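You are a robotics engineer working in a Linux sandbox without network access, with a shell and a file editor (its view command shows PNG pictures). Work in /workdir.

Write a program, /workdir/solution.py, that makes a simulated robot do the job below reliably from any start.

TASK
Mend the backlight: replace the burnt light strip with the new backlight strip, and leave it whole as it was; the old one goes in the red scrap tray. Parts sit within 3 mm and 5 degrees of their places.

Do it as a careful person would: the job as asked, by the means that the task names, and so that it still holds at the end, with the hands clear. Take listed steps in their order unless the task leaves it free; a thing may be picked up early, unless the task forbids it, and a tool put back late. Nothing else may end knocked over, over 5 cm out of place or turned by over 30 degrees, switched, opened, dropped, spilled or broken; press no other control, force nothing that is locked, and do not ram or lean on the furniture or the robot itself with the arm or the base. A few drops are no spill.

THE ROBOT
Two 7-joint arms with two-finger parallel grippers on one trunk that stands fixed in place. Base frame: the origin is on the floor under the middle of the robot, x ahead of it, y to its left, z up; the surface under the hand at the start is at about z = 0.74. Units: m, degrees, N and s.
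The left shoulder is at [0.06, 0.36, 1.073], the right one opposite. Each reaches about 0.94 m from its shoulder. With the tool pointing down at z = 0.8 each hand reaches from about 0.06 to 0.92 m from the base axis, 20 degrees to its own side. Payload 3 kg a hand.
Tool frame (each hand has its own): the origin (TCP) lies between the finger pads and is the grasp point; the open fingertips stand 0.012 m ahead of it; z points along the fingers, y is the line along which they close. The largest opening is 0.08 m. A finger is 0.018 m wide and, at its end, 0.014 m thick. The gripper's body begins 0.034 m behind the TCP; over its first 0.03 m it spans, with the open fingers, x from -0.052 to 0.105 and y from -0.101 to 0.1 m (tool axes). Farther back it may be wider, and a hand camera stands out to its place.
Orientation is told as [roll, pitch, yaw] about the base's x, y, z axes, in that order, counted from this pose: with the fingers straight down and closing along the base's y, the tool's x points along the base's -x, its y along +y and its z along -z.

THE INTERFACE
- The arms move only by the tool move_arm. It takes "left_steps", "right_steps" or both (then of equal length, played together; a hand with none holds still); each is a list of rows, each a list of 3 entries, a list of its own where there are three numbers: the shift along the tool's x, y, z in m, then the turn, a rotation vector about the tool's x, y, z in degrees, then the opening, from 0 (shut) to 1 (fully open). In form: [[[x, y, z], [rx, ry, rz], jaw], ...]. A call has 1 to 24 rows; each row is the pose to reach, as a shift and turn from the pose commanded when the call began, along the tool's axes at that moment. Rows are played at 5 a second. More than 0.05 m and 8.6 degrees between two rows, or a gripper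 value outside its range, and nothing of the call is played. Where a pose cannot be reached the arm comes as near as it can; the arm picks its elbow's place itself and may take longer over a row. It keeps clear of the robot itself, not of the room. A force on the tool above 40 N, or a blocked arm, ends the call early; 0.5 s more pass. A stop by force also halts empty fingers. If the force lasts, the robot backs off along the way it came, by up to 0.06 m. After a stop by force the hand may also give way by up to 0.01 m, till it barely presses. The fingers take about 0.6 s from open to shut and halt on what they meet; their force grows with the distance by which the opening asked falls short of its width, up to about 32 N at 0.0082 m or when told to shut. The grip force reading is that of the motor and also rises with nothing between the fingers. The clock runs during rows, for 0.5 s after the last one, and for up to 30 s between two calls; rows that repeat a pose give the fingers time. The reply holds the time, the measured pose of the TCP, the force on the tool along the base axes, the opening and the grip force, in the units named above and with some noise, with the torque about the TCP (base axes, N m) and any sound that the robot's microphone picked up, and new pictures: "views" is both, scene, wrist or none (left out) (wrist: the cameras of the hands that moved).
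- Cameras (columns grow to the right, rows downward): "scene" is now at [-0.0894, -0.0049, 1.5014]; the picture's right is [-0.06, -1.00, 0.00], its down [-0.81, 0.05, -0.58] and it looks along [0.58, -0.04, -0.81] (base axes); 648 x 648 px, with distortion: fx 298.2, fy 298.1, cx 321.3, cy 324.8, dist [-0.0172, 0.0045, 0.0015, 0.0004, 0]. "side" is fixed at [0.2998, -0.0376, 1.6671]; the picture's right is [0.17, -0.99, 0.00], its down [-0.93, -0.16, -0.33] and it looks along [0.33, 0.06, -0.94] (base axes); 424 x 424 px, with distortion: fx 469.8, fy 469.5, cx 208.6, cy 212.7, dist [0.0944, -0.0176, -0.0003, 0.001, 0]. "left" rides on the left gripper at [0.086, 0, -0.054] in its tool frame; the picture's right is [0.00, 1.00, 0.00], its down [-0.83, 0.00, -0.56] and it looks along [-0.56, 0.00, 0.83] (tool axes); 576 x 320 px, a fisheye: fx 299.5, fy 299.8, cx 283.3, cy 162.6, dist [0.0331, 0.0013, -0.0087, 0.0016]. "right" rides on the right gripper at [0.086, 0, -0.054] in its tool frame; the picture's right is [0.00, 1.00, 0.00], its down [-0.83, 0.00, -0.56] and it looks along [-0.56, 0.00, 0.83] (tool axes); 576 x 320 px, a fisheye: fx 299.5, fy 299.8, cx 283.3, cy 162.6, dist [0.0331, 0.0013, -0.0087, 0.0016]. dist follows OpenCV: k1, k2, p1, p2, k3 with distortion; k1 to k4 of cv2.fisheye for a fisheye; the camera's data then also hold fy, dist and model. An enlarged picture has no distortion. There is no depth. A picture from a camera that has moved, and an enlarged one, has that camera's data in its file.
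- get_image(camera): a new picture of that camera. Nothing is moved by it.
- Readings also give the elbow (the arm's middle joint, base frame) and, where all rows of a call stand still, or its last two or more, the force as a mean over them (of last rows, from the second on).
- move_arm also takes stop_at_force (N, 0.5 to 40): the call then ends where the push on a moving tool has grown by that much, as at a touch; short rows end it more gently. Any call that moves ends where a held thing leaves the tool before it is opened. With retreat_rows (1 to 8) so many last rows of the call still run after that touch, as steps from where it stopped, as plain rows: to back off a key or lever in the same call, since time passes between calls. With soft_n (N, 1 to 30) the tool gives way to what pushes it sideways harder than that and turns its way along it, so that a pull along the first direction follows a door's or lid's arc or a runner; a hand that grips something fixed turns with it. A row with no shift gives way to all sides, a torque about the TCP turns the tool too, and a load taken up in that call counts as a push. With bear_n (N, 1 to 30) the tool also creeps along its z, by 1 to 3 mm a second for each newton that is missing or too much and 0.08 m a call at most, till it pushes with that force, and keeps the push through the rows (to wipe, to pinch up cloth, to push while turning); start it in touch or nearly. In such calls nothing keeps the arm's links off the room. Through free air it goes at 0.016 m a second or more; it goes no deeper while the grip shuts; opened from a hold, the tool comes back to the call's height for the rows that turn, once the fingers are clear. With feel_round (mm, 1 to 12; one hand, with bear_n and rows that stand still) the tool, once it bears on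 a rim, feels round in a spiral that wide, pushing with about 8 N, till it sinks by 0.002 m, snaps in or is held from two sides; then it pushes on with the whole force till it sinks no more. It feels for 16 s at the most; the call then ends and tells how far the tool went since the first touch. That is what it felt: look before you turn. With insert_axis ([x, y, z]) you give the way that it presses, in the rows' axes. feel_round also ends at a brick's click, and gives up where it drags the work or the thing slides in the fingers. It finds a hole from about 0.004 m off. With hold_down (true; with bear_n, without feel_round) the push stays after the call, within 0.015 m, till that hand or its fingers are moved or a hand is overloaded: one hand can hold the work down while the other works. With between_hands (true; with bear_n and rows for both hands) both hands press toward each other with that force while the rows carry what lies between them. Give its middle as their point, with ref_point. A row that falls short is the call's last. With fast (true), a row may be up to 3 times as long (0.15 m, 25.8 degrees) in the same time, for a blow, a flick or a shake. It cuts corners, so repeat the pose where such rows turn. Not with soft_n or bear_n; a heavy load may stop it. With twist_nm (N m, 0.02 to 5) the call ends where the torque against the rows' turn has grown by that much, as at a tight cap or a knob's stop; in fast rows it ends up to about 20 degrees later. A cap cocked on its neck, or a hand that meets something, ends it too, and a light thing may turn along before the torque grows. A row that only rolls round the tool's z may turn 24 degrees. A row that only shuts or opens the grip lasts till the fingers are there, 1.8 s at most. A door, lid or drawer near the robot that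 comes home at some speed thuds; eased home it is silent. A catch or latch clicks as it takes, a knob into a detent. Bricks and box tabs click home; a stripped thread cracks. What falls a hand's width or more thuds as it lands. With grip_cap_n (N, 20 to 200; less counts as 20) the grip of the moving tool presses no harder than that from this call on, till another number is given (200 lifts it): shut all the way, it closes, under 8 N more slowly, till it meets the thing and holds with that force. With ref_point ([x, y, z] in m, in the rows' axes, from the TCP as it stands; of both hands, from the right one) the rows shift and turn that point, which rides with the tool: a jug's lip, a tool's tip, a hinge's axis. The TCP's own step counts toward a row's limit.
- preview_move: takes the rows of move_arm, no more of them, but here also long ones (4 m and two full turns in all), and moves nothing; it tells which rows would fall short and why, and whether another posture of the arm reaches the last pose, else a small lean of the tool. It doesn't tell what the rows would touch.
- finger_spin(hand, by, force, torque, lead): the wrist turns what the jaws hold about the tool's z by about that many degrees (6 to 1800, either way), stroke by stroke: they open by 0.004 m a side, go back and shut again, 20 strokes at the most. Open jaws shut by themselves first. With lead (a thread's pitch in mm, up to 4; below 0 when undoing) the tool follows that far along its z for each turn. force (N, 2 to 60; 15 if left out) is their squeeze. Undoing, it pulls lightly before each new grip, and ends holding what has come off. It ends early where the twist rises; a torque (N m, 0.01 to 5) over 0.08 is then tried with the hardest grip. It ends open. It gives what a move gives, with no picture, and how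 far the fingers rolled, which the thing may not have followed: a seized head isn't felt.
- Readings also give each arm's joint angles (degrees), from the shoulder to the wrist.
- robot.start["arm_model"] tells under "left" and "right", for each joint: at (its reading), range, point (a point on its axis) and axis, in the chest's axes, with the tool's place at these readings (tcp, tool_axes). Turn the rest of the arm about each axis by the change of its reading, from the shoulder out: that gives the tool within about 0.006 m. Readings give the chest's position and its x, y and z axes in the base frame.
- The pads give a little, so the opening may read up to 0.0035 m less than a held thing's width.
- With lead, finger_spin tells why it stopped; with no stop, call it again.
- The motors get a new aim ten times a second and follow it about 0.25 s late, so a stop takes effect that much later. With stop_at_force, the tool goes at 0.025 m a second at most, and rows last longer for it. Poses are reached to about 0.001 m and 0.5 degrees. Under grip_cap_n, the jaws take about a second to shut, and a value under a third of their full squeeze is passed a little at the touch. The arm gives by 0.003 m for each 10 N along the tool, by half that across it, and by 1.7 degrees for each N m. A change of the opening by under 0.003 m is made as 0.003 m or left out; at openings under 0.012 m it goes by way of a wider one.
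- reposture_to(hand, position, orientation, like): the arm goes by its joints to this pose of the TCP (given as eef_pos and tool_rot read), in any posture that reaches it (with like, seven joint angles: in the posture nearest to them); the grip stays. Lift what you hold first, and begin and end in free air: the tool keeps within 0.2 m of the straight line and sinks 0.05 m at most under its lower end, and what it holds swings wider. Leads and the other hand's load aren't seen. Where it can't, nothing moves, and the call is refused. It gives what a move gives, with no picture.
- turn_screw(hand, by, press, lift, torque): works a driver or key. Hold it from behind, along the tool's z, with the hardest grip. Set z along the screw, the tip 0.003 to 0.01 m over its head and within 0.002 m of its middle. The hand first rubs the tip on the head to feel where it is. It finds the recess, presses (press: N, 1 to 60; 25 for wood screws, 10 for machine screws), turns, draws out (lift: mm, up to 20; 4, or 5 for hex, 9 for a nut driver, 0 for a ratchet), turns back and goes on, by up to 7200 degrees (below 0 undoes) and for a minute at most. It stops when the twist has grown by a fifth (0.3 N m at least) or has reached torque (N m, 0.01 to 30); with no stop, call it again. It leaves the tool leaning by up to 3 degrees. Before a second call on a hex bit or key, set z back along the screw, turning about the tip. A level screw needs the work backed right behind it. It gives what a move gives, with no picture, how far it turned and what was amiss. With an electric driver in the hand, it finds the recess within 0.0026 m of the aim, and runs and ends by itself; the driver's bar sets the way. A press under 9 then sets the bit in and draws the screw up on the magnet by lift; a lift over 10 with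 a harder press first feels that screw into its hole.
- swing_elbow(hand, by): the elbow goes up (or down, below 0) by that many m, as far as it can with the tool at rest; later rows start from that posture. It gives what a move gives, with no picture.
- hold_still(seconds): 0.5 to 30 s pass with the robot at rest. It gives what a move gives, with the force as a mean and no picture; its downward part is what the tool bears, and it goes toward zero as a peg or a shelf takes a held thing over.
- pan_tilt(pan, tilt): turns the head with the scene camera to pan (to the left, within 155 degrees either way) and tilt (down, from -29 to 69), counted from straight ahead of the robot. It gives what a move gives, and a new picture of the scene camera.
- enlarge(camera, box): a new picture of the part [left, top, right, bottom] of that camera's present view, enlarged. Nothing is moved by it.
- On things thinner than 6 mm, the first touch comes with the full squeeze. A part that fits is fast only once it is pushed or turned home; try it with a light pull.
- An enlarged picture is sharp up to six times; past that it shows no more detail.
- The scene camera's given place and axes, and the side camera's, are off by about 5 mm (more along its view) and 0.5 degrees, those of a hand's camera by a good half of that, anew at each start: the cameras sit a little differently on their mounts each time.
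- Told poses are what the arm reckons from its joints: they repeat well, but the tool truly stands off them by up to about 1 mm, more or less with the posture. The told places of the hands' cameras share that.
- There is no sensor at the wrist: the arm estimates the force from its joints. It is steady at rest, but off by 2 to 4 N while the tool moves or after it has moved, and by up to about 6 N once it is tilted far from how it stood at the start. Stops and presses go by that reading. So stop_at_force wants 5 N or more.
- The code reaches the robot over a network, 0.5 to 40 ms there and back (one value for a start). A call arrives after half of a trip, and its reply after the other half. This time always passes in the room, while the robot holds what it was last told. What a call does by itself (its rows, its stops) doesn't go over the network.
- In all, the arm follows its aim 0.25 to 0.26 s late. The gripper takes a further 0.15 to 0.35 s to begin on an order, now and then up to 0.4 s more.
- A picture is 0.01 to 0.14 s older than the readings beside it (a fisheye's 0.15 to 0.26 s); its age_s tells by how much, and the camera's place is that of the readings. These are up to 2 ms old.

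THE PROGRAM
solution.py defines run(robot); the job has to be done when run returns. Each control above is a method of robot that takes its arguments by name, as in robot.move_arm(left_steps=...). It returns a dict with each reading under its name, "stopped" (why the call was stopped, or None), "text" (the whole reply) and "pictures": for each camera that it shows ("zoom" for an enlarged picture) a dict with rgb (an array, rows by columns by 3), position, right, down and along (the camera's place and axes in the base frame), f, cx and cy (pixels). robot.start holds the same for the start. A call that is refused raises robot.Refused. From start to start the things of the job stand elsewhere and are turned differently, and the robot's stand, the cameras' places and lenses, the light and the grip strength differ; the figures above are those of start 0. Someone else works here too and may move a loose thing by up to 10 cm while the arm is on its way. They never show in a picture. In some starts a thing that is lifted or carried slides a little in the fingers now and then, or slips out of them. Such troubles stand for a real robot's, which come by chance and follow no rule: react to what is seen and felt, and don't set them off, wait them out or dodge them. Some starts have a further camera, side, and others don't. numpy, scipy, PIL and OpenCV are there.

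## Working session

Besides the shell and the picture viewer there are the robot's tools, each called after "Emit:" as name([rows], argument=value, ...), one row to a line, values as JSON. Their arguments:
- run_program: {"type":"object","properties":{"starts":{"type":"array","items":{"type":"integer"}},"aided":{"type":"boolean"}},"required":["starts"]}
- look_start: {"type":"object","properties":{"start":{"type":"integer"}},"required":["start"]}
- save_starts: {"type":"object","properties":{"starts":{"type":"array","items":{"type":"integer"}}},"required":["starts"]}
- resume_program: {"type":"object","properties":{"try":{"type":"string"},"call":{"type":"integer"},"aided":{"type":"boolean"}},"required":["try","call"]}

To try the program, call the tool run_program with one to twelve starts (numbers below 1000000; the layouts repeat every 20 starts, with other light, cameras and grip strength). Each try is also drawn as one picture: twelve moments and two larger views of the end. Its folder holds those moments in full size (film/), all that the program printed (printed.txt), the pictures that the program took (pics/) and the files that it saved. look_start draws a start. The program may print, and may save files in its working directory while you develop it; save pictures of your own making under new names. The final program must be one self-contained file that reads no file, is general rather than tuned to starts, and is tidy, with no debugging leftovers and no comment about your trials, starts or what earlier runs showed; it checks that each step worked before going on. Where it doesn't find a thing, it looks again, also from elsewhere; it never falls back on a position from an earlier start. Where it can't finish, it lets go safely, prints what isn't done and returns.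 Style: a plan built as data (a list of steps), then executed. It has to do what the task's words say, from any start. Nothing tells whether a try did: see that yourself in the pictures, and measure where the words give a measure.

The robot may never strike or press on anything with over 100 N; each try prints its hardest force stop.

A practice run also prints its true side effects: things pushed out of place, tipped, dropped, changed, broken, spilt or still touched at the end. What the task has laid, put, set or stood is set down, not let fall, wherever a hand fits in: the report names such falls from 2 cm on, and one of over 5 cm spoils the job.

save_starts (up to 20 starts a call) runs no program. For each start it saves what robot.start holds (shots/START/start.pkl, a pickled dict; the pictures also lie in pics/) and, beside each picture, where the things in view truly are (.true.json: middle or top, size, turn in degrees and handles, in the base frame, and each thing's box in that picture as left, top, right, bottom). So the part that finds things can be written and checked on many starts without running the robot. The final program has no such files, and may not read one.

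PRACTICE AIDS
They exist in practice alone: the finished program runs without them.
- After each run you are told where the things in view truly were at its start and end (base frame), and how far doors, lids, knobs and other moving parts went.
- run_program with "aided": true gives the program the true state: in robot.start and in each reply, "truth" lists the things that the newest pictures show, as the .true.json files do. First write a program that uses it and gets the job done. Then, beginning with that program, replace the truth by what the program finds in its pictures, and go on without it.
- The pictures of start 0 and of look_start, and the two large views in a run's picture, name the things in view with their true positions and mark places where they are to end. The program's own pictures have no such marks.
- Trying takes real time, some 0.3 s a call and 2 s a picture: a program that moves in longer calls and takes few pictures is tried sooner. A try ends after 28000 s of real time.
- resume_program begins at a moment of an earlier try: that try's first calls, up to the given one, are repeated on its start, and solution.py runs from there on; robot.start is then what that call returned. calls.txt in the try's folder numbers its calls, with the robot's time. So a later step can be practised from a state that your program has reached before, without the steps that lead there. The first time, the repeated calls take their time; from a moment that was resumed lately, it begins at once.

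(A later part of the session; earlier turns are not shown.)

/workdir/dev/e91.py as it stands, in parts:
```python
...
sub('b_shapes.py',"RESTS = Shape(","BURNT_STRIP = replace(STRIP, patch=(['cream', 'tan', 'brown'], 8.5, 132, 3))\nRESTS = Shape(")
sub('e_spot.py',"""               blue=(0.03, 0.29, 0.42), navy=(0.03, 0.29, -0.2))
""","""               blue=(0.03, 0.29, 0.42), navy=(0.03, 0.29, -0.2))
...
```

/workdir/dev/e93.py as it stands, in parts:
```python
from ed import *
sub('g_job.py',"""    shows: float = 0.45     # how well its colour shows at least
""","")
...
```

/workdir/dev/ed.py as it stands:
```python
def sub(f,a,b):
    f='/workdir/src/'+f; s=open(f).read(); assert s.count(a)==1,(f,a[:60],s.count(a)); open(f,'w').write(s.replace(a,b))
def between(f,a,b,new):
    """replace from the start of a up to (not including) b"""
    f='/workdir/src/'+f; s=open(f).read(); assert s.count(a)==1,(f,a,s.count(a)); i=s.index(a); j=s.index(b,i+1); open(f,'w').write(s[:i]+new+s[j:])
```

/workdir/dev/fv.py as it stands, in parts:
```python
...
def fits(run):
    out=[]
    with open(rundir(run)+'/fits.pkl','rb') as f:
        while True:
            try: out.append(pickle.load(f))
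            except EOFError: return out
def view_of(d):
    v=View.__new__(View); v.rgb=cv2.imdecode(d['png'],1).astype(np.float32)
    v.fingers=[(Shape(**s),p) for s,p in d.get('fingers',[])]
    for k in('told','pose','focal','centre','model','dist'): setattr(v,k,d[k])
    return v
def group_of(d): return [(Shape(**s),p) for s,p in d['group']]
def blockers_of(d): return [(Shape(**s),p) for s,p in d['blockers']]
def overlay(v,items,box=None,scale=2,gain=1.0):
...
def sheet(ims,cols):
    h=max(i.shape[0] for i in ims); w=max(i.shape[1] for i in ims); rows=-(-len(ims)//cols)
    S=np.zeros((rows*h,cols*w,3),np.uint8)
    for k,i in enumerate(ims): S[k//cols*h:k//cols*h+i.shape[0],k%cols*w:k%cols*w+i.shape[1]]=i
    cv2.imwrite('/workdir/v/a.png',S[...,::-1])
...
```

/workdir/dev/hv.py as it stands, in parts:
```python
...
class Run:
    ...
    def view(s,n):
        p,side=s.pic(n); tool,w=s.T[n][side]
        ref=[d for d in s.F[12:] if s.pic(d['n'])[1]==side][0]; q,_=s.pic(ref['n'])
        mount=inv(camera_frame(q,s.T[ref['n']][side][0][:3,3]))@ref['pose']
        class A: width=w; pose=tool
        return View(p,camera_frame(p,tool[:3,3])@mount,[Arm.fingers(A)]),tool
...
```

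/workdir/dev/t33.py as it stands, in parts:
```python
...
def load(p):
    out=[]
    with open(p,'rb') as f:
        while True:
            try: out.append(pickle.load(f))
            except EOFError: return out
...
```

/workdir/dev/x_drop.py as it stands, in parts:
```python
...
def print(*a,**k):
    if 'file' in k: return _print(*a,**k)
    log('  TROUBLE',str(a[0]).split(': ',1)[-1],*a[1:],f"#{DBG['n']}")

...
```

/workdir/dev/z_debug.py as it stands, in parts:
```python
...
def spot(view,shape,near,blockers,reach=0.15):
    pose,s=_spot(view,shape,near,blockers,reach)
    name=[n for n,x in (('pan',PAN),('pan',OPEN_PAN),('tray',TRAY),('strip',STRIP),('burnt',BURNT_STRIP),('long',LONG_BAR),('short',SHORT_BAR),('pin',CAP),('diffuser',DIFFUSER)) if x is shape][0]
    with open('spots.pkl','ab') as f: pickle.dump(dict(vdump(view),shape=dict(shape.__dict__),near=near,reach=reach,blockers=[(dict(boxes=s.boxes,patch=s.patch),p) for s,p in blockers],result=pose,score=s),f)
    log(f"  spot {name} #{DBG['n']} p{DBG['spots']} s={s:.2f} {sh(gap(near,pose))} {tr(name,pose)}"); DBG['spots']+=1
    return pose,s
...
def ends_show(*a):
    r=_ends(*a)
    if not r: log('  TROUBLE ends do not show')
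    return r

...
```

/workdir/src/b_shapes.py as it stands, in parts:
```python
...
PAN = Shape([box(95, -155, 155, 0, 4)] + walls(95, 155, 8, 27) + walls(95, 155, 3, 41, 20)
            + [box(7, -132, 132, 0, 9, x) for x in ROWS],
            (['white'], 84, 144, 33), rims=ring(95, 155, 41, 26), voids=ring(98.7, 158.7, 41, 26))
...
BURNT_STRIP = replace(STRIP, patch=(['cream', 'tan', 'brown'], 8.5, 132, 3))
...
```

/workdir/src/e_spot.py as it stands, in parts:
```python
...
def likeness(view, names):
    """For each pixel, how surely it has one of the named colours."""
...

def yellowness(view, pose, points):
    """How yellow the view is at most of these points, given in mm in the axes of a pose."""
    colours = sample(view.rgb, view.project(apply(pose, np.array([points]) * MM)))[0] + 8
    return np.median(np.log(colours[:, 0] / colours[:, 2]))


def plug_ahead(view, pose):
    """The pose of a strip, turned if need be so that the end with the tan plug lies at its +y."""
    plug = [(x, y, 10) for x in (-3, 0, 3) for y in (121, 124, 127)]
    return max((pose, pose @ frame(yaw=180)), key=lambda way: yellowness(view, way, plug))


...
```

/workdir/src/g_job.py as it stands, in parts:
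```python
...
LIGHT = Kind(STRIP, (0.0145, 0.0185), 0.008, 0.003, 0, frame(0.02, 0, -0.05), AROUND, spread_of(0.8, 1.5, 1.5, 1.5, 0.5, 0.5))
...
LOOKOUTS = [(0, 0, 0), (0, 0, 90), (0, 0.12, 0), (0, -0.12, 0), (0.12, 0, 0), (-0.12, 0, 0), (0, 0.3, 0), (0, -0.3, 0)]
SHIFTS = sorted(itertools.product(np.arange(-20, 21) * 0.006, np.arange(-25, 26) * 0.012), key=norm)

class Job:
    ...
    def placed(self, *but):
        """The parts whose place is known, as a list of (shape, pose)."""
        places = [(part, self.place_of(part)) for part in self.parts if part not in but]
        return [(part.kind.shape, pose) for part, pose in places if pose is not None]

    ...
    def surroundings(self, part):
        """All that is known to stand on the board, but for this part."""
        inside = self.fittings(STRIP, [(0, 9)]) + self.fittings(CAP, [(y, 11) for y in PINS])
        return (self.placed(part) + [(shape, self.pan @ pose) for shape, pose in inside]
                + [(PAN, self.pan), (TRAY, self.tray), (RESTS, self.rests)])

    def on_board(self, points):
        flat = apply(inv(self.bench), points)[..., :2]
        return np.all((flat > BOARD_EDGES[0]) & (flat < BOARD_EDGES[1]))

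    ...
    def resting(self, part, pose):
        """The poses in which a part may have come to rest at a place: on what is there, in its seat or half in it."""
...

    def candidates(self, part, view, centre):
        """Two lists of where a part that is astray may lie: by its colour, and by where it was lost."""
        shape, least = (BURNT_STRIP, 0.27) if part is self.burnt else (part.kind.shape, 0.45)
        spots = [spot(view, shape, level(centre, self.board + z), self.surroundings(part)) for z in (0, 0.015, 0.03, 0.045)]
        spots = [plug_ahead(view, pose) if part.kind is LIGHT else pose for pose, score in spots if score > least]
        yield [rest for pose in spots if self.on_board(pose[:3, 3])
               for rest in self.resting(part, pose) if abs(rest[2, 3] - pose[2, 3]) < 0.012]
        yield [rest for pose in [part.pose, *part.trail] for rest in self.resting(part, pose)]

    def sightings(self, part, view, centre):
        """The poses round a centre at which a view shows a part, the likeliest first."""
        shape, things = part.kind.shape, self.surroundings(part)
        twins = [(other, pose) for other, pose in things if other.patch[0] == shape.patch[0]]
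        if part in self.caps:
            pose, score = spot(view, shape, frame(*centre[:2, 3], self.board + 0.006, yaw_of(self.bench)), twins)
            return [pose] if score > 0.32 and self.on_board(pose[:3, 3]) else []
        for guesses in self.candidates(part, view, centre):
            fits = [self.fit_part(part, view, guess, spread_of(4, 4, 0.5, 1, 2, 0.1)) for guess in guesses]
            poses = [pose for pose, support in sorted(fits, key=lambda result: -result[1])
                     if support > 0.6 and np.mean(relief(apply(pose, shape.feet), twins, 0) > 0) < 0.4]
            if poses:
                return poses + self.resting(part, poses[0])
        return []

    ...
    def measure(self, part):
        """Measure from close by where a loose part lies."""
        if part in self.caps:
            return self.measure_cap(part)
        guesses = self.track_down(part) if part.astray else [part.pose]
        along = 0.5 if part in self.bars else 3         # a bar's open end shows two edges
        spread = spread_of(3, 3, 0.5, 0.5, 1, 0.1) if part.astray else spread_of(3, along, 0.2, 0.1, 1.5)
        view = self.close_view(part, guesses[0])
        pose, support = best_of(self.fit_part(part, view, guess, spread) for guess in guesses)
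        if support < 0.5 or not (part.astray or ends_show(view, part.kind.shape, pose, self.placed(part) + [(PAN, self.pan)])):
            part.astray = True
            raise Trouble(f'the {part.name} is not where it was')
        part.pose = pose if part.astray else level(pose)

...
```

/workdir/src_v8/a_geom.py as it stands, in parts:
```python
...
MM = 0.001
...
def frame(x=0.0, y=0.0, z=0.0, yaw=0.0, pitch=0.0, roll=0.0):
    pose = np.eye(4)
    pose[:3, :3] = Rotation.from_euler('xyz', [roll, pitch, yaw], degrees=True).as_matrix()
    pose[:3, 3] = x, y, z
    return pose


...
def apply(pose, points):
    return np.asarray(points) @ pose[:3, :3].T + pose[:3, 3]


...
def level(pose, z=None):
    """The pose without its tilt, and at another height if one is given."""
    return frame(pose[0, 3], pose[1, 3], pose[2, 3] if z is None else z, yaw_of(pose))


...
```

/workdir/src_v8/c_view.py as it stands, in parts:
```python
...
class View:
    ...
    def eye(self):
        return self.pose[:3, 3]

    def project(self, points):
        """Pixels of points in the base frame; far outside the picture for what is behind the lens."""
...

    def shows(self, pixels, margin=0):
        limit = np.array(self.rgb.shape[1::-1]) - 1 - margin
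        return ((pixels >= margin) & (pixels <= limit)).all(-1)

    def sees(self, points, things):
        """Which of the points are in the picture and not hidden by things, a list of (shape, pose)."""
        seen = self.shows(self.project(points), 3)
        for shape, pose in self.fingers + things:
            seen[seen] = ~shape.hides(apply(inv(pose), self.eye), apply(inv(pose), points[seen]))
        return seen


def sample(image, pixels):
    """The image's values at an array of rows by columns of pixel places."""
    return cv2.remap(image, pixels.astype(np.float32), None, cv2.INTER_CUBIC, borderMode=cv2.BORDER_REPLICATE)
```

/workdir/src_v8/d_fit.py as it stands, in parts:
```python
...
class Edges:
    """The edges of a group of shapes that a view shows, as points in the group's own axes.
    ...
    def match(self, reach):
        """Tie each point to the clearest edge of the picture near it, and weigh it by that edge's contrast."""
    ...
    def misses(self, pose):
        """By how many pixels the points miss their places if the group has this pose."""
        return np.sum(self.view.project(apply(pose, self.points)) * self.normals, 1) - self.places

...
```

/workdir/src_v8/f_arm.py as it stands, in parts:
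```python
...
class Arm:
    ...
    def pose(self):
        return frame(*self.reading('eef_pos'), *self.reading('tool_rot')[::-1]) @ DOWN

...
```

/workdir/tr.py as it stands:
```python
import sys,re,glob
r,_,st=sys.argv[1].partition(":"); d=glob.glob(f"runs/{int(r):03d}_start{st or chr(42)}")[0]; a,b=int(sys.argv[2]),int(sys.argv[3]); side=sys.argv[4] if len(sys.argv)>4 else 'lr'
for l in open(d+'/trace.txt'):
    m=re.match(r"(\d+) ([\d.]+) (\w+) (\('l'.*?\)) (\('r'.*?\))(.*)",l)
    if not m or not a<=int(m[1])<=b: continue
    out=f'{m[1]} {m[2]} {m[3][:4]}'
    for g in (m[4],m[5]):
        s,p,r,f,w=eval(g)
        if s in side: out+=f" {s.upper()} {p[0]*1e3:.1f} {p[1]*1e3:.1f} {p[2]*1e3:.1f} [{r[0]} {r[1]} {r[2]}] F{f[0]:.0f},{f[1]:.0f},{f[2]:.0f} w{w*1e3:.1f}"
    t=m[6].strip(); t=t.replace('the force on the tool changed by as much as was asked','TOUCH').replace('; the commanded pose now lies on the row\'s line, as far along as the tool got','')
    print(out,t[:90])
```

```bash
cd /workdir; for s in 10 11 3 4 2; do echo "== $s"; grep -B2 "ends do not show" runs/039_start$s/log.txt | grep -v "ends do\|^--" | cut -c1-150; done; grep -c "ends do not" runs/033_*/log.txt runs/034_*/log.txt runs/038_*/log.txt | grep -v ":0"
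```

```text
== 10
  pan r #640 f94 [-0.6 0.1 -0.1 | -0.00 -0.00 0.03] s=0.96/190 T(1,1,-0 yaw -0 tilt 0)
  part #644 f95 [0.6 0.0 -0.0 | 0.00 0.00 -0.28] s=0.85/68 T(0,1,-0 yaw 0 tilt 0) w=24.1
== 11
  pan r #567 f111 [0.7 0.1 0.0 | -0.00 -0.01 0.04] s=0.93/201 T(0,0,-1 yaw 0 tilt 0)
  part #571 f112 [0.7 -0.4 -0.0 | 0.02 0.00 -0.48] s=0.81/70 T(-1,0,-1 yaw 1 tilt 0) w=23.7
== 3
  pan r #504 f99 [-0.3 -0.1 0.6 | 0.03 0.01 0.08] s=0.93/195 T(-1,0,-1 yaw -0 tilt 0)
  part #508 f100 [0.3 -0.0 -0.0 | 0.00 0.00 -0.21] s=0.87/68 T(-2,0,0 yaw 0 tilt 0) w=24.1
  pan r #1134 f284 [-0.2 -0.0 0.7 | 0.01 -0.02 0.05] s=0.93/202 T(-0,-0,-1 yaw -0 tilt 0)
  part #1138 f285 [0.3 0.1 0.0 | -0.00 0.00 -0.01] s=0.83/70 T(-1,0,-0 yaw 0 tilt 0) w=24.4
  pan r #1171 f293 [-0.0 -0.0 0.6 | 0.01 -0.02 0.03] s=0.93/201 T(-0,-0,-1 yaw -0 tilt 0)
  part #1175 f294 [0.4 -0.0 -0.0 | 0.00 0.00 -0.44] s=0.86/70 T(-2,1,0 yaw 0 tilt 0) w=23.5
== 4
  pan r #827 f185 [0.2 -0.3 -0.1 | -0.01 0.00 -0.06] s=0.97/196 T(-1,0,-1 yaw 0 tilt 0)
  part #831 f186 [1.5 -0.4 -0.0 | 0.02 0.00 -0.56] s=0.80/70 T(-0,3,-1 yaw 0 tilt 0) w=23.5
  pan r #944 f210 [0.0 -1.1 -0.3 | -0.00 0.00 -0.31] s=0.97/213 T(-0,0,-1 yaw 0 tilt 0)
  part #948 f211 [0.0 -0.2 -0.1 | -0.02 -0.00 -0.29] s=0.83/58 T(-0,1,-1 yaw 0 tilt 0) w=23.5
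== 2
  pan r #1222 f273 [-0.0 0.3 0.4 | 0.05 0.02 -0.00] s=0.94/215 T(0,-1,-0 yaw -0 tilt 0)
  part #1226 f274 [2.0 0.6 0.0 | -0.02 0.00 0.63] s=0.50/58 T(-1,0,0 yaw -5 tilt 90) w=23.8
  pan r #1442 f341 [0.2 0.1 0.3 | 0.04 0.02 0.01] s=0.91/216 T(0,0,0 yaw -0 tilt 0)
  part #1446 f342 [-0.1 0.3 -0.1 | 0.00 0.00 -0.23] s=0.67/58 T(1,-0,0 yaw 0 tilt 180) w=23.4
  pan r #1482 f350 [0.1 0.0 0.5 | 0.04 0.01 0.02] s=0.92/217 T(0,0,-0 yaw -0 tilt 0)
  part #1486 f351 [1.3 -0.0 -0.1 | 0.01 0.00 -0.79] s=0.53/58 T(-0,1,0 yaw 1 tilt 180) w=23.4
  pan r #1520 f359 [-0.2 0.0 0.4 | 0.04 0.01 -0.01] s=0.93/213 T(0,0,-0 yaw -0 tilt 0)
  part #1524 f360 [1.4 0.1 -0.0 | -0.00 0.00 0.06] s=0.59/58 T(-1,1,0 yaw -0 tilt 180) w=23.4
  pan r #1559 f368 [0.1 -0.1 0.2 | 0.04 0.01 0.02] s=0.93/216 T(0,0,0 yaw -0 tilt 0)
  part #1563 f369 [-0.5 0.1 -0.0 | 0.00 0.00 -0.22] s=0.55/58 T(1,-0,0 yaw 0 tilt 180) w=23.4
  pan r #1598 f377 [-0.2 -0.1 0.2 | 0.04 0.01 -0.02] s=0.95/214 T(0,0,0 yaw -0 tilt 0)
  part #1602 f378 [1.1 0.2 -0.0 | 0.00 0.00 0.05] s=0.52/58 T(-1,1,0 yaw -0 tilt 180) w=23.4
runs/033_start31/log.txt:1
runs/034_start2/log.txt:3
runs/034_start3/log.txt:4
runs/034_start8/log.txt:2
runs/038_start1/log.txt:1
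runs/038_start13/log.txt:1
runs/038_start16/log.txt:1
```

```bash
cd /workdir && cat > dev/t56.py <<'E'
import sys; sys.path.insert(0,'/workdir/dev')
from fv import *
ims=[]
for run,k in (('39:10',95),('39:11',112),('39:3',100),('39:3',294),('39:4',211),('39:2',342)):
    d=fits(run)[k]; v=view_of(d); gr=group_of(d); bl=blockers_of(d); p=d['result']
    e=Edges(v,gr,p,bl); px=e.runs[e.crosswise,4]; e.match(1.5)
    print(run,k,np.round(e.weights[e.crosswise],2),np.round(e.misses(p)[e.crosswise],2),np.round(e.points[e.crosswise]*1e3).tolist())
    c=px[np.argmax(px[:,1])].astype(int) if len(px) else (288,160)
    box=(max(c[0]-45,0),max(c[1]-35,0),c[0]+45,c[1]+35)
    ims.append(overlay(v,[(gr,p,bl)],box,5,1.8))
sheet(ims,3)
E
python dev/t56.py
```

```text
39:10 95 [0.24 0.15] [ 0.57 -1.58] [[3.0, -140.0, 12.0], [-3.0, -140.0, 12.0]]
39:11 112 [0.76 0.76] [-1.46 -1.53] [[3.0, -140.0, 12.0], [-3.0, -140.0, 12.0]]
39:3 100 [0.24 0.  ] [-0.21  0.24] [[3.0, -140.0, 12.0], [-3.0, -140.0, 12.0]]
39:3 294 [0.17 0.29] [ 1.15 -0.41] [[3.0, -140.0, 12.0], [-3.0, -140.0, 12.0]]
39:4 211 [0.47 0.37 1.   1.  ] [ 0.15 -0.01  1.04  1.07] [[3.0, -80.0, 12.0], [-3.0, -80.0, 12.0], [-3.0, 80.0, 12.0], [3.0, 80.0, 12.0]]
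39:2 342 [0.55 0.56 0.57 0.52] [ 1.66  1.62 -1.08 -0.43] [[3.0, -80.0, 12.0], [-3.0, -80.0, 12.0], [-3.0, 80.0, 12.0], [3.0, 80.0, 12.0]]
```

View /workdir/v/a.png

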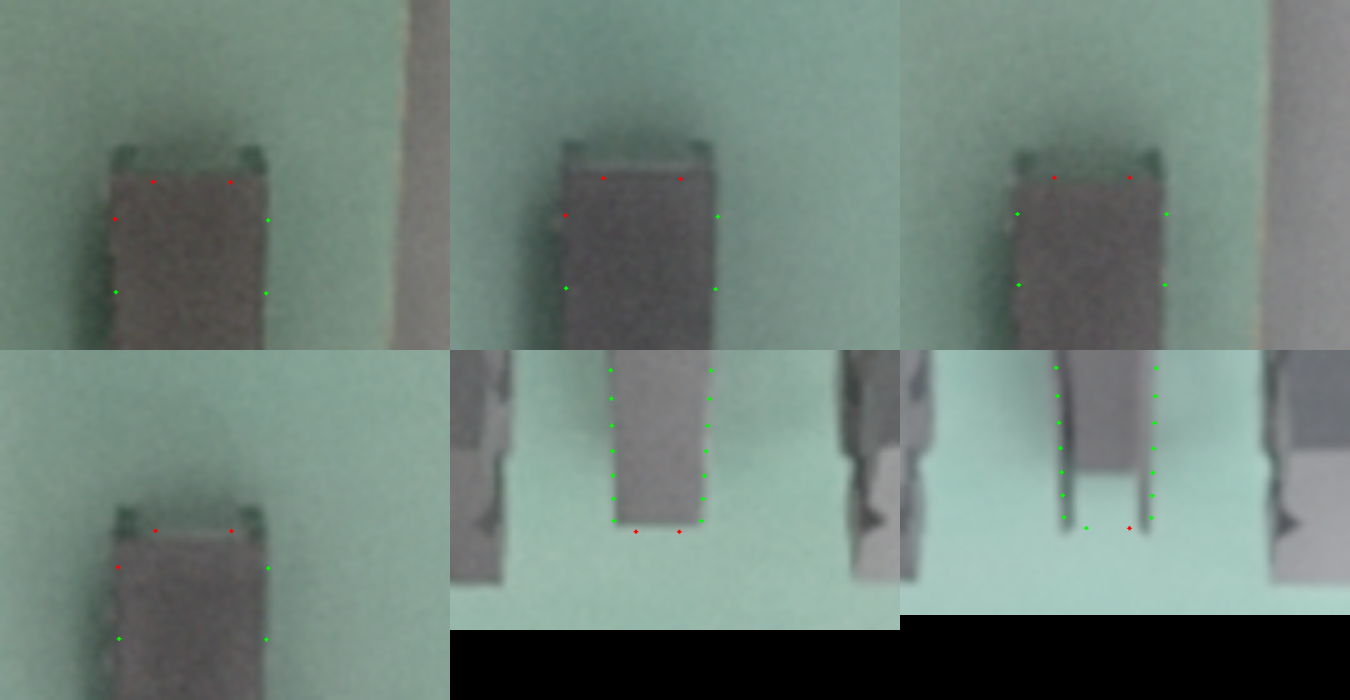

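```bash
cd /workdir && cat > dev/t57.py <<'E'
import sys,pickle,glob,numpy as np
from multiprocessing import Pool
src=open('/workdir/dev/fv.py').read().split("def overlay")[0]; exec(src)
cv2.setNumThreads(1)
SH=(0,-2,2,-3,3,-5,5,-9,9,-20,20)
def ends(view,shape,pose,bl,reach,w):
    e=Edges(view,[(shape,np.eye(4))],pose,bl).match(reach)
    return 2*np.sum(e.weights[e.crosswise]>w)>=e.crosswise.sum()
def one(d):
    out=[]
    with open(d+'/fits.pkl','rb') as f:
        k=-1
        while True:
            try: e=pickle.load(f); k+=1
            except EOFError: return out
            if len(e['group'])>1 or abs(e['spread'][0]-.003)>1e-6 or abs(e['spread'][2]-.0002)>1e-6 or e['group'][0][0]['voids'] or e['support']<.5: continue
            v=view_of(e); gr=group_of(e); bl=blockers_of(e); S=gr[0][0]
            ps=[e['result']@frame(0,s*MM) for s in SH]
            out.append((S.patch[2],d[-10:],k,[[ends_show(v,S,p,bl) for p in ps]]+[[ends(v,S,p,bl,r,w) for p in ps] for r,w in ((3,.4),(4,.4),(4,.55),(5,.55))]))
ds=[d for r in (33,38,39) for d in sorted(glob.glob(f'/workdir/runs/{r:03d}_*'))]
with Pool(2) as p: R=[r for x in p.map(one,ds,1) for r in x]
np.set_printoptions(precision=2,suppress=True,linewidth=200); print(SH)
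for L in sorted({r[0] for r in R}):
    A=np.array([r[3] for r in R if r[0]==L]); print(L,len(A)); print(A.mean(0))
print([r[:3] for r in R if not r[3][2][0]])
E
time python dev/t57.py
```

```text
(0, -2, 2, -3, 3, -5, 5, -9, 9, -20, 20)
80.0 73
[[0.89 0.38 0.37 0.14 0.16 0.03 0.01 0.01 0.   0.03 0.05]
 [1.   0.96 0.96 0.89 0.92 0.22 0.33 0.27 0.11 0.34 0.4 ]
 [1.   0.99 0.99 0.95 0.95 0.75 0.88 0.36 0.18 0.38 0.45]
 [0.96 0.96 0.95 0.95 0.89 0.75 0.85 0.33 0.11 0.36 0.27]
 [0.97 0.97 0.95 0.97 0.89 0.84 0.89 0.48 0.12 0.44 0.29]]
132 34
[[1.   0.03 0.   0.88 0.09 0.   0.   0.   0.   0.   0.  ]
 [1.   1.   1.   1.   1.   0.88 0.97 0.   0.65 0.71 0.15]
 [1.   1.   1.   1.   1.   1.   1.   0.   0.91 0.97 0.32]
 [1.   1.   1.   1.   1.   0.88 1.   0.   0.59 0.88 0.06]
 [1.   1.   1.   1.   1.   0.97 1.   0.   0.91 0.88 0.38]]
140.0 76
[[0.88 0.37 0.21 0.37 0.17 0.   0.   0.   0.01 0.75 0.45]
 [0.95 0.75 0.46 0.74 0.32 0.01 0.   0.   0.05 0.75 0.8 ]
 [0.95 0.78 0.54 0.74 0.34 0.03 0.01 0.   0.05 0.75 0.84]
 [0.88 0.75 0.34 0.68 0.16 0.01 0.   0.   0.01 0.75 0.66]
 [0.89 0.95 0.74 0.7  0.24 0.14 0.04 0.   0.01 0.75 0.66]]
151.5 34
[[1.   0.   0.   0.03 0.   0.06 0.   0.12 0.   0.   0.  ]
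 [1.   1.   1.   1.   1.   1.   0.71 0.79 0.   0.82 0.65]
 [1.   1.   1.   1.   1.   1.   1.   0.85 0.   0.88 0.76]
 [1.   1.   1.   1.   1.   1.   1.   0.59 0.   0.41 0.65]
 [1.   1.   1.   1.   1.   1.   1.   0.74 0.   0.47 0.65]]
[(140.0, '33_start31', 60), (140.0, '39_start10', 95), (140.0, '039_start3', 100), (140.0, '039_start3', 294)]
real	0m27.702s
user	0m52.076s
sys	0m1.533s
```

```bash
cd /workdir && cat > dev/t58.py <<'E'
import sys,pickle,glob,numpy as np
from multiprocessing import Pool
src=open('/workdir/dev/fv.py').read().split("def overlay")[0]; exec(src)
cv2.setNumThreads(1)
SH=(0,-2,2,-3,3,-5,5,-9,9,-20,20)
def ends(view,shape,pose,bl,m,ground):
    _,_,half,height=shape.patch; top=shape.boxes[0][1][2]/MM if half!=151.5 else 14
    pts=apply(pose,np.array([[(x,end*(half+off),top) for x in (-2,0,2)] for end in (-1,1) for off in (-m,m)])*MM)
    seen=view.sees(pts[:,1],bl).reshape(2,2).all(1)
    g=sample(ground,view.project(pts)).mean(1).reshape(2,2)
    return (g[:,1]-g[:,0])[seen]
def one(d):
    out=[]
    with open(d+'/fits.pkl','rb') as f:
        k=-1
        while True:
            try: e=pickle.load(f); k+=1
            except EOFError: return out
            if len(e['group'])>1 or abs(e['spread'][0]-.003)>1e-6 or abs(e['spread'][2]-.0002)>1e-6 or e['group'][0][0]['voids'] or e['support']<.5: continue
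            v=view_of(e); gr=group_of(e); bl=blockers_of(e); S=gr[0][0]
            ps=[e['result']@frame(0,s*MM) for s in SH]; G=likeness(v,['board','shade','table'])
            r=[[ends(v,S,p,bl,m,G) for p in ps] for m in (2.5,4)]
            out.append((S.patch[2],d[-10:],k,[[len(x) for x in r[0]],[Edges(v,gr,p,bl).crosswise.sum() for p in ps]]+[[len(x)>0 and x.max()>.4 for x in rr] for rr in r],r[0][0]))
ds=[d for r in (33,38,39) for d in sorted(glob.glob(f'/workdir/runs/{r:03d}_*'))]
with Pool(2) as p: R=[r for x in p.map(one,ds,1) for r in x]
np.set_printoptions(precision=2,suppress=True,linewidth=200); print(SH)
for L in sorted({r[0] for r in R}):
    A=np.array([r[3] for r in R if r[0]==L]); print(L,len(A)); print(A.mean(0)); print(np.percentile([r[4].max() for r in R if r[0]==L and len(r[4])] or [0],[0,5,25,50]))
print([r[:3]+r[4:] for r in R if not r[3][2][0]][:20])
E
time python dev/t58.py
```

```text
(0, -2, 2, -3, 3, -5, 5, -9, 9, -20, 20)
80.0 73
[[2.   2.   2.   2.   2.   2.   2.   2.   2.   1.23 1.45]
 [4.   4.   4.   4.   4.   4.11 4.   4.88 4.77 4.33 5.86]
 [0.99 0.93 0.85 0.53 0.47 0.04 0.04 0.   0.   0.01 0.  ]
 [0.99 0.99 0.97 1.   0.89 0.34 0.36 0.   0.   0.01 0.  ]]
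[0.   0.99 1.   1.02]
132 34
[[ 0.    0.    0.    0.06  0.    0.09  0.    0.56  0.    1.    0.  ]
 [23.94 24.   23.65 24.09 23.65 24.71 23.65 27.97 23.68 28.35 22.91]
 [ 0.    0.    0.    0.    0.    0.    0.    0.    0.    0.    0.  ]
 [ 0.    0.    0.    0.    0.    0.    0.    0.    0.    0.    0.  ]]
[0. 0. 0. 0.]
140.0 76
[[1.   1.   1.   1.   1.   1.   1.   1.   1.   0.   1.  ]
 [2.   2.   2.   2.   2.   2.   2.   2.   2.21 0.5  6.  ]
 [0.99 0.79 0.74 0.38 0.21 0.   0.01 0.   0.   0.   0.  ]
 [0.99 0.89 0.97 0.87 0.92 0.07 0.12 0.   0.   0.   0.  ]]
[-0.    0.91  1.    1.  ]
151.5 34
[[ 0.    0.    0.    0.    0.    0.    0.    0.06  0.    0.79  0.  ]
 [30.24 30.88 29.82 31.   28.26 31.24 26.79 34.26 21.56 45.5  10.74]
 [ 0.    0.    0.    0.    0.    0.    0.    0.    0.    0.    0.  ]
 [ 0.    0.    0.    0.    0.    0.    0.    0.    0.    0.    0.  ]]
[0. 0. 0. 0.]
[(132, '33_start31', 40, array([], dtype=float32)), (151.5, '33_start31', 51, array([], dtype=float32)), (140.0, '33_start31', 60, array([-0.], dtype=float32)), (132, '33_start32', 40, array([], dtype=float32)), (151.5, '33_start32', 51, array([], dtype=float32)), (132, '33_start33', 40, array([], dtype=float32)), (151.5, '33_start33', 51, array([], dtype=float32)), (132, '33_start34', 47, array([], dtype=float32)), (151.5, '33_start34', 58, array([], dtype=float32)), (132, '33_start35', 40, array([], dtype=float32)), (151.5, '33_start35', 51, array([], dtype=float32)), (132, '33_start36', 40, array([], dtype=float32)), (151.5, '33_start36', 51, array([], dtype=float32)), (132, '33_start37', 40, array([], dtype=float32)), (151.5, '33_start37', 53, array([], dtype=float32)), (132, '33_start38', 40, array([], dtype=float32)), (151.5, '33_start38', 51, array([], dtype=float32)), (132, '33_start39', 40,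 array([], dtype=float32)), (151.5, '33_start39', 52, array([], dtype=float32)), (132, '33_start40', 40, array([], dtype=float32))]
real	0m15.375s
user	0m26.055s
sys	0m2.702s
```

```bash
cd /workdir/dev && cat > e94.py <<'E'
from ed import *
sub('e_spot.py',"def yellowness(",'''def bar_ends_show(view, shape, pose):
    """Whether the ground shows just beyond an end of a fitted bar, and not just short of it."""
    points = apply(pose, np.array([[(0, end * (shape.patch[2] + off), 12) for off in (-3, 3)] for end in (-1, 1)]) * MM)
    short_of, beyond = sample(likeness(view, ['board', 'shade', 'table']), view.project(points)).T
    return np.any(view.sees(points, []).all(1) & (beyond > short_of + 0.4))


def yellowness(''')
sub('g_job.py',"""        if support < 0.5 or not (part.astray or ends_show(view, part.kind.shape, pose, self.placed(part) + [(PAN, self.pan)])):
""","""        ends = (bar_ends_show(view, part.kind.shape, pose) if part in self.bars
                else ends_show(view, part.kind.shape, pose, self.placed(part) + [(PAN, self.pan)]))
        if support < 0.5 or not (part.astray or ends):
""")
E
python e94.py; cd ..; awk '/DROP left rim bar/{f=1} f' runs/039_start8/log.txt | head -48 | cut -c1-190
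```

```text
  DROP left rim bar across 0.96 [0, 137, 49] 90 #732
  TROUBLE dropped. #732
  spot short #741 p42 s=0.42 [-41.4 -142.2 0.0 | 0.00 0.00 -90.00] T(-140,42,29 yaw 0 tilt 0)
  spot short #741 p43 s=0.42 [-35.4 -136.2 0.0 | 0.00 0.00 -90.00] T(-134,36,14 yaw 0 tilt 0)
  spot short #741 p44 s=0.42 [-31.4 -128.1 0.0 | 0.00 0.00 -90.00] T(-126,32,-1 yaw 0 tilt 0)
  spot short #741 p45 s=0.53 [10.0 4.0 0.0 | 0.00 0.00 -1.50] T(6,-10,-16 yaw 2 tilt 0)
  part #741 f139 [-3.8 -3.3 -0.2 | 0.03 0.01 2.05] s=0.91/35 T(2,-6,-12 yaw -0 tilt 0) w=0.0
  GUESSES left rim bar [([0, 143, 41], 90), ([0, 143, 41], 90), ([0, 151, 31], 90)]
  TRUE left rim bar [2, 137, 29] h 12 yaw -90.0 tilt 0 
  part #744 f140 [-4.7 0.7 -0.5 | -0.32 -0.00 -0.50] s=0.62/58 T(3,-1,-12 yaw 0 tilt 0) w=24.0
  part #744 f141 [-4.7 0.8 -0.6 | -0.25 -0.00 -0.51] s=0.62/58 T(3,-1,-12 yaw 0 tilt 0) w=24.0
  part #744 f142 [1.6 -4.1 0.2 | -0.24 0.00 0.08] s=0.40/58 T(-2,-16,-3 yaw 0 tilt 0) w=24.0
  GRIP [0.0 -0.0 0.0 | 0.00 -0.00 0.00] low -1.0
  TROUBLE the left rim bar is not between the fingers. #748
  spot short #757 p46 s=0.42 [-41.5 -142.2 0.0 | 0.00 0.00 -90.00] T(-140,45,29 yaw 0 tilt 0)
  spot short #757 p47 s=0.42 [-37.5 -136.1 0.0 | 0.00 0.00 -90.00] T(-134,41,14 yaw 0 tilt 0)
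  spot short #757 p48 s=0.42 [-33.5 -130.1 0.0 | 0.00 0.00 -90.00] T(-128,37,-1 yaw 0 tilt 0)
  spot short #757 p49 s=0.52 [10.1 -18.0 0.0 | 0.00 0.00 -0.00] T(-16,-7,-16 yaw 0 tilt 0)
  part #757 f143 [-0.0 5.9 -0.1 | -0.01 -0.00 0.28] s=0.73/35 T(-10,-7,-12 yaw -0 tilt 0) w=0.0
  GUESSES left rim bar [([11, 148, 41], 90), ([11, 148, 41], 90), ([0, 151, 31], 90)]
  TRUE left rim bar [1, 141, 29] h 12 yaw -90.0 tilt 0 
  part #760 f144 [-5.6 6.1 -1.2 | 0.15 -0.00 -0.48] s=0.67/58 T(-4,-2,-11 yaw 0 tilt 0) w=24.0
  part #760 f145 [-5.6 6.2 -1.2 | 0.14 -0.00 -0.48] s=0.69/58 T(-4,-2,-11 yaw 0 tilt 0) w=24.0
  part #760 f146 [3.0 -1.5 0.1 | -0.10 0.00 0.12] s=0.40/58 T(-0,-13,-3 yaw 0 tilt 0) w=24.0
  GRIP [-0.0 0.0 -0.0 | -0.00 -0.00 -0.00] low -0.5
  TROUBLE the left rim bar is not between the fingers. #764
  STOCK
  spot short #772 p50 s=0.87 [0.0 0.0 0.0 | 0.00 0.00 0.00] T(-0,1,-0 yaw 0 tilt 0)
  spot short #772 p51 s=0.82 [-6.0 2.0 0.0 | 0.00 0.00 0.00] T(6,-1,-15 yaw 0 tilt 0)
  spot short #772 p52 s=0.78 [-14.0 -6.0 0.0 | 0.00 0.00 0.00] T(14,7,-30 yaw 0 tilt 0)
  spot short #772 p53 s=0.73 [-20.0 -4.0 0.0 | 0.00 0.00 0.00] T(20,5,-45 yaw 0 tilt 0)
  part #772 f147 [-0.2 0.2 -0.2 | -0.07 -0.00 -0.01] s=1.00/62 T(0,0,-0 yaw 0 tilt 0) w=23.7
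  GUESSES right rim bar [([-105, -390, 0], 0), ([-105, -390, 0], 0)]
  TRUE right rim bar [-105, -389, 0] h 12 yaw 0.0 tilt 0 
  spot burnt #777 p54 s=0.24 [38.1 -33.9 0.0 | 0.00 0.00 0.00] T(-34,-39,4 yaw 0 tilt 0)
  spot burnt #777 p55 s=0.57 [6.0 4.0 0.0 | 0.00 0.00 0.00] T(4,-7,-11 yaw 0 tilt 0)
  spot burnt #777 p56 s=0.61 [12.0 2.0 0.0 | 0.00 0.00 0.00] T(2,-13,-26 yaw 0 tilt 0)
  spot burnt #777 p57 s=0.64 [18.0 8.0 0.0 | 0.00 0.00 0.00] T(8,-19,-41 yaw 0 tilt 0)
    yellow 0.40
    yellow 0.14
    yellow 0.42
    yellow 0.62
    yellow 1.04
    yellow 0.61
  part #777 f148 [-6.7 0.3 -0.4 | -0.32 -0.02 0.26] s=0.77/148 T(5,-0,0 yaw -0 tilt 0) w=0.0
  GUESSES burnt strip [([-35, 333, 4], 90), ([-35, 333, 4], 90)]
  TRUE burnt strip [-31, 333, 4] h 10 yaw 0.0 tilt 0 
  spot short #780 p58 s=0.41 [-45.0 -136.3 0.0 | -0.00 -0.00 -90.00] T(-140,49,29 yaw 0 tilt 0)
```

```bash
cd /workdir/dev && cat > e95.py <<'E'
from ed import *
sub('c_view.py',"""    def shows(self, pixels""",'''    def in_line(self, pose, z):
        """The pose at another height that shows at the same place."""
        ray = pose[:3, 3] - self.eye
        return frame(*ray * (z - pose[2, 3]) / ray[2]) @ pose

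    def shows(self, pixels''')
sub('g_job.py',"""                return poses + self.resting(part, poses[0])
""","""                others = [view.in_line(poses[0], self.board + z) for z in HEIGHTS]
                return poses + self.resting(part, poses[0]) + self.resting_at(part, others, 0.004)
""")
between('g_job.py',"    def candidates(self","        yield [rest for pose in [part.pose",'''    def resting_at(self, part, poses, margin):
        """The ways for a part to rest at these poses that keep their height within a margin."""
        return [rest for pose in poses if self.on_board(pose[:3, 3])
                for rest in self.resting(part, pose) if abs(rest[2, 3] - pose[2, 3]) < margin]

    def candidates(self, part, view, centre):
        """Two lists of where a part that is astray may lie: by its colour, and by where it was lost."""
        shape, least = (BURNT_STRIP, 0.27) if part is self.burnt else (part.kind.shape, 0.45)
        spots = [spot(view, shape, level(centre, self.board + z), self.surroundings(part)) for z in HEIGHTS]
        spots = [plug_ahead(view, pose) if part.kind is LIGHT else pose for pose, score in spots if score > least]
        yield self.resting_at(part, spots, 0.012)
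''')
sub('g_job.py',"SHIFTS = sorted(","HEIGHTS = 0, 0.015, 0.03, 0.044       # over the board, near which a dropped part may lie\nSHIFTS = sorted(")
E
python e95.py; cd ..; for a in "2 608" "2 636" "3 748" "3 776" "3 958" "8 918"; do set -- $a; grep -B4 "TROUBLE.*#$2" runs/039_start$1/log.txt | cut -c1-170; echo; done; python tr.py 39:2 609 617 r | cut -c1-140
```

```text
  cap #598 tip None [-0.5 -0.1 0.0] T(1,-1,0 yaw 21 tilt 0) 21.0
  hold #605 f110 [-0.0 -0.2 0.2 | 0.00 0.00 0.00] T(0,-0,1 yaw 21 tilt 0) w=11.5 
  hold #608 f110 [-0.0 -0.2 0.2 | 0.00 0.00 0.00] T(0,0,0 yaw 21 tilt 0) w=11.5 
  pan r #608 f112 [-0.2 0.1 0.5 | -0.02 0.01 -0.68] s=0.53/73 T(1,-0,-0 yaw 1 tilt 0)
  TROUBLE the pan is not where it was. #608

  cap #626 tip None [-0.4 -0.3 0.0 ] T(0,-1,0 yaw 21 tilt 0) 21.0
  hold #633 f112 [0.0 0.1 -0.2 | 0.00 0.00 0.00] T(-0,-1,1 yaw 22 tilt 0) w=11.5 
  hold #636 f112 [0.0 0.1 -0.2 | 0.00 0.00 0.00] T(-0,-0,1 yaw 22 tilt 0) w=11.5 
  pan r #636 f114 [-0.6 0.4 0.7 | -0.02 0.01 -0.53] s=0.51/75 T(1,-1,-0 yaw 1 tilt 0)
  TROUBLE the pan is not where it was. #636

  miss [0.4 -0.3 13.7 | 0.02 -0.09 -0.16] F=0
  hold #744 f175 [-0.2 -0.1 -3.8 | -4.38 -0.01 -0.05] T(-0,1,3 yaw 0 tilt 180) w=11.6 
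  hold #748 f177 [-0.2 -0.1 -3.8 | -4.20 -0.01 -0.02] T(-0,1,-0 yaw 0 tilt 178) w=11.6 
  pan r #748 f179 [1.6 -0.0 -0.1 | -0.00 -0.00 -0.02] s=0.64/28 T(-3,-0,0 yaw 0 tilt 0)
  TROUBLE the pan is not where it was. #748

  part #766 f183 [0.7 -0.8 -0.1 | 0.03 0.00 0.38] s=0.78/69 T(-2,2,0 yaw -0 tilt 180) w=23.5
  hold #773 f184 [0.3 0.2 0.3 | -1.96 0.01 -0.01] T(-1,2,-0 yaw -0 tilt 180) w=11.6 
  hold #776 f186 [0.3 0.2 0.4 | -3.06 0.01 0.19] T(-2,2,-5 yaw -0 tilt 178) w=11.6 
  pan r #776 f188 [-1.6 -0.0 0.2 | 0.00 0.00 0.19] s=0.60/25 T(1,-0,-0 yaw -0 tilt 0)
  TROUBLE the pan is not where it was. #776

  part #948 f225 [0.8 -0.7 -0.0 | 0.02 0.00 -0.44] s=0.59/70 T(-2,2,0 yaw 1 tilt 90) w=24.1
  hold #955 f226 [0.4 0.1 -0.2 | -1.19 0.01 0.36] T(-2,2,1 yaw 0 tilt 90) w=11.0 
  hold #958 f228 [0.4 0.1 -0.2 | -2.42 0.01 0.40] T(-1,3,-2 yaw -0 tilt 90) w=11.0 
  pan r #958 f230 [-1.8 -0.0 0.2 | 0.01 0.01 0.23] s=0.60/25 T(1,0,-0 yaw -0 tilt 0)
  TROUBLE the pan is not where it was. #958

  part #908 f180 [-0.1 0.2 -0.1 | -0.02 0.00 -0.29] s=0.81/58 T(-0,0,-0 yaw 0 tilt 0) w=23.7
  hold #915 f181 [-0.1 0.1 -0.2 | -1.25 -0.00 0.10] T(1,0,-0 yaw 0 tilt 0) w=11.7 
  hold #918 f183 [-0.2 0.2 -0.3 | -0.48 -0.01 0.15] T(0,-0,-3 yaw -0 tilt 1) w=11.7 
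  pan r #918 f185 [0.0 0.0 0.0 | 0.00 0.00 -0.00] s=0.00/10 T(-0,3,-0 yaw -0 tilt 0)
  TROUBLE the pan is not where it was. #918

609 878.2 hold R 496.6 -67.8 809.4 [0.0 0.1 89.9] F-0,-1,-0 w11.5 [0.149, 0.551, 1.3219] [0.1311, -0.1239, 1.2871]
610 879.1 move R 496.7 -67.8 809.4 [0.0 0.1 89.9] F-1,-1,-0 w11.5 [0.149, 0.551, 1.3219] [0.1311, -0.1239, 1.2871]
611 882.0 move R 399.0 -269.9 809.5 [0.0 0.1 90.0] F2,2,-0 w11.5 [0.149, 0.551, 1.3219] [0.1311, -0.225, 1.362]
612 883.1 hold R 399.2 -269.7 809.5 [0.0 0.1 89.9] F2,1,-0 w11.5 [0.149, 0.551, 1.3219] [0.1311, -0.225, 1.362]
613 883.1 get_ R 399.2 -269.7 809.5 [0.0 0.1 89.9] F2,1,-0 w11.5 taken [0.149, 0.551, 1.3219] [0.1311, -0.225, 1.362]
614 883.9 move R 399.3 -269.7 803.9 [0.0 0.1 90.0] F2,1,2 w11.5 [0.149, 0.551, 1.3219] [0.1359, -0.219, 1.3583]
615 886.0 move R 398.9 -270.0 768.5 [0.0 0.1 89.9] F-0,1,2 w11.5 [0.149, 0.551, 1.3219] [0.1622, -0.1861, 1.3299]
616 888.0 move R 398.2 -269.7 760.6 [0.0 0.1 90.0] F-1,1,2 w11.5 stopped in row 8 (right hand): the force on the tool passed its limit at 40
617 889.3 move R 398.2 -270.0 760.7 [0.0 0.1 89.9] F-0,1,-0 w24.5 [0.149, 0.551, 1.3219] [0.1691, -0.1829, 1.3239]
```

```bash
cd /workdir && python dev/fv.py 39:2 111 112 114 cols=2 scale=1.2; grep "pan r #5[0-9][0-9]\|pan r #6[0-7]\|MOVED\|pan r #4[5-9]" runs/039_start2/log.txt | cut -c1-150; python tr.py 39:2 634 648 r | cut -c1-75
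```

```text
  pan r #464 f110 [-0.3 -0.3 0.8 | -0.03 0.00 -0.14] s=0.97/112 
  pan r #594 f111 [0.1 0.6 1.1 | -0.03 -0.00 0.02] s=0.97/116 
  pan r #608 f112 [-0.2 0.1 0.5 | -0.02 0.01 -0.68] s=0.53/73 T(1,-0,-0 yaw 1 tilt 0)
  pan r #622 f113 [-0.0 0.0 1.0 | -0.03 -0.00 -0.00] s=0.97/116 
  pan r #636 f114 [-0.6 0.4 0.7 | -0.02 0.01 -0.53] s=0.51/75 T(1,-1,-0 yaw 1 tilt 0)
  pan r #650 f115 [0.0 -0.1 1.0 | -0.03 0.00 -0.06] s=0.96/116 
  pan r #664 f116 [-0.0 0.3 1.2 | -0.02 -0.00 -0.02] s=0.79/73 T(0,-0,-1 yaw 0 tilt 0)
634 906.9 move R 496.6 -67.7 810.5 [0.1 0.0 89.9] F0,-1,2 w11.5 [0.1489, 0.
635 908.0 hold R 496.4 -67.8 810.6 [0.1 0.0 89.9] F0,-1,2 w11.5 [0.1489, 0.
636 908.0 get_ R 496.4 -67.8 810.6 [0.1 0.0 89.9] F0,-1,2 w11.5 taken [0.14
637 909.5 hold R 496.4 -67.9 810.5 [0.1 0.0 89.9] F1,-1,1 w11.5 [0.1489, 0.
638 910.5 move R 496.4 -67.9 810.5 [0.1 0.0 89.9] F1,-1,1 w11.5 [0.1489, 0.
639 913.4 move R 398.2 -270.3 809.8 [0.1 0.0 89.9] F2,1,1 w11.5 [0.1489, 0.
640 914.5 hold R 398.5 -270.2 809.8 [0.1 0.0 89.9] F2,1,1 w11.5 [0.1489, 0.
641 914.5 get_ R 398.5 -270.2 809.8 [0.1 0.0 89.9] F2,1,1 w11.5 taken [0.14
642 915.2 move R 398.6 -270.8 804.7 [0.1 0.0 89.9] F3,-0,1 w11.5 [0.1489, 0
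643 917.3 move R 398.9 -270.9 768.8 [0.0 0.0 89.9] F-0,-0,2 w11.5 [0.1489, 
644 919.3 move R 399.1 -270.5 760.7 [0.0 0.0 89.9] F2,1,2 w11.5 stopped in 
645 920.6 move R 399.1 -270.8 760.8 [0.1 0.0 89.9] F1,1,-0 w24.5 [0.1489, 0
646 921.5 move R 399.1 -270.4 790.5 [0.1 -0.1 89.9] F4,-0,0 w24.5 [0.1489, 
647 922.5 move R 399.3 -270.4 832.3 [0.1 -0.1 89.9] F2,-2,0 w24.5 [0.15, 0.
648 923.8 move R 496.0 -152.4 873.2 [0.3 0.2 89.8] F-2,-1,-0 w24.5 [0.1491,
```

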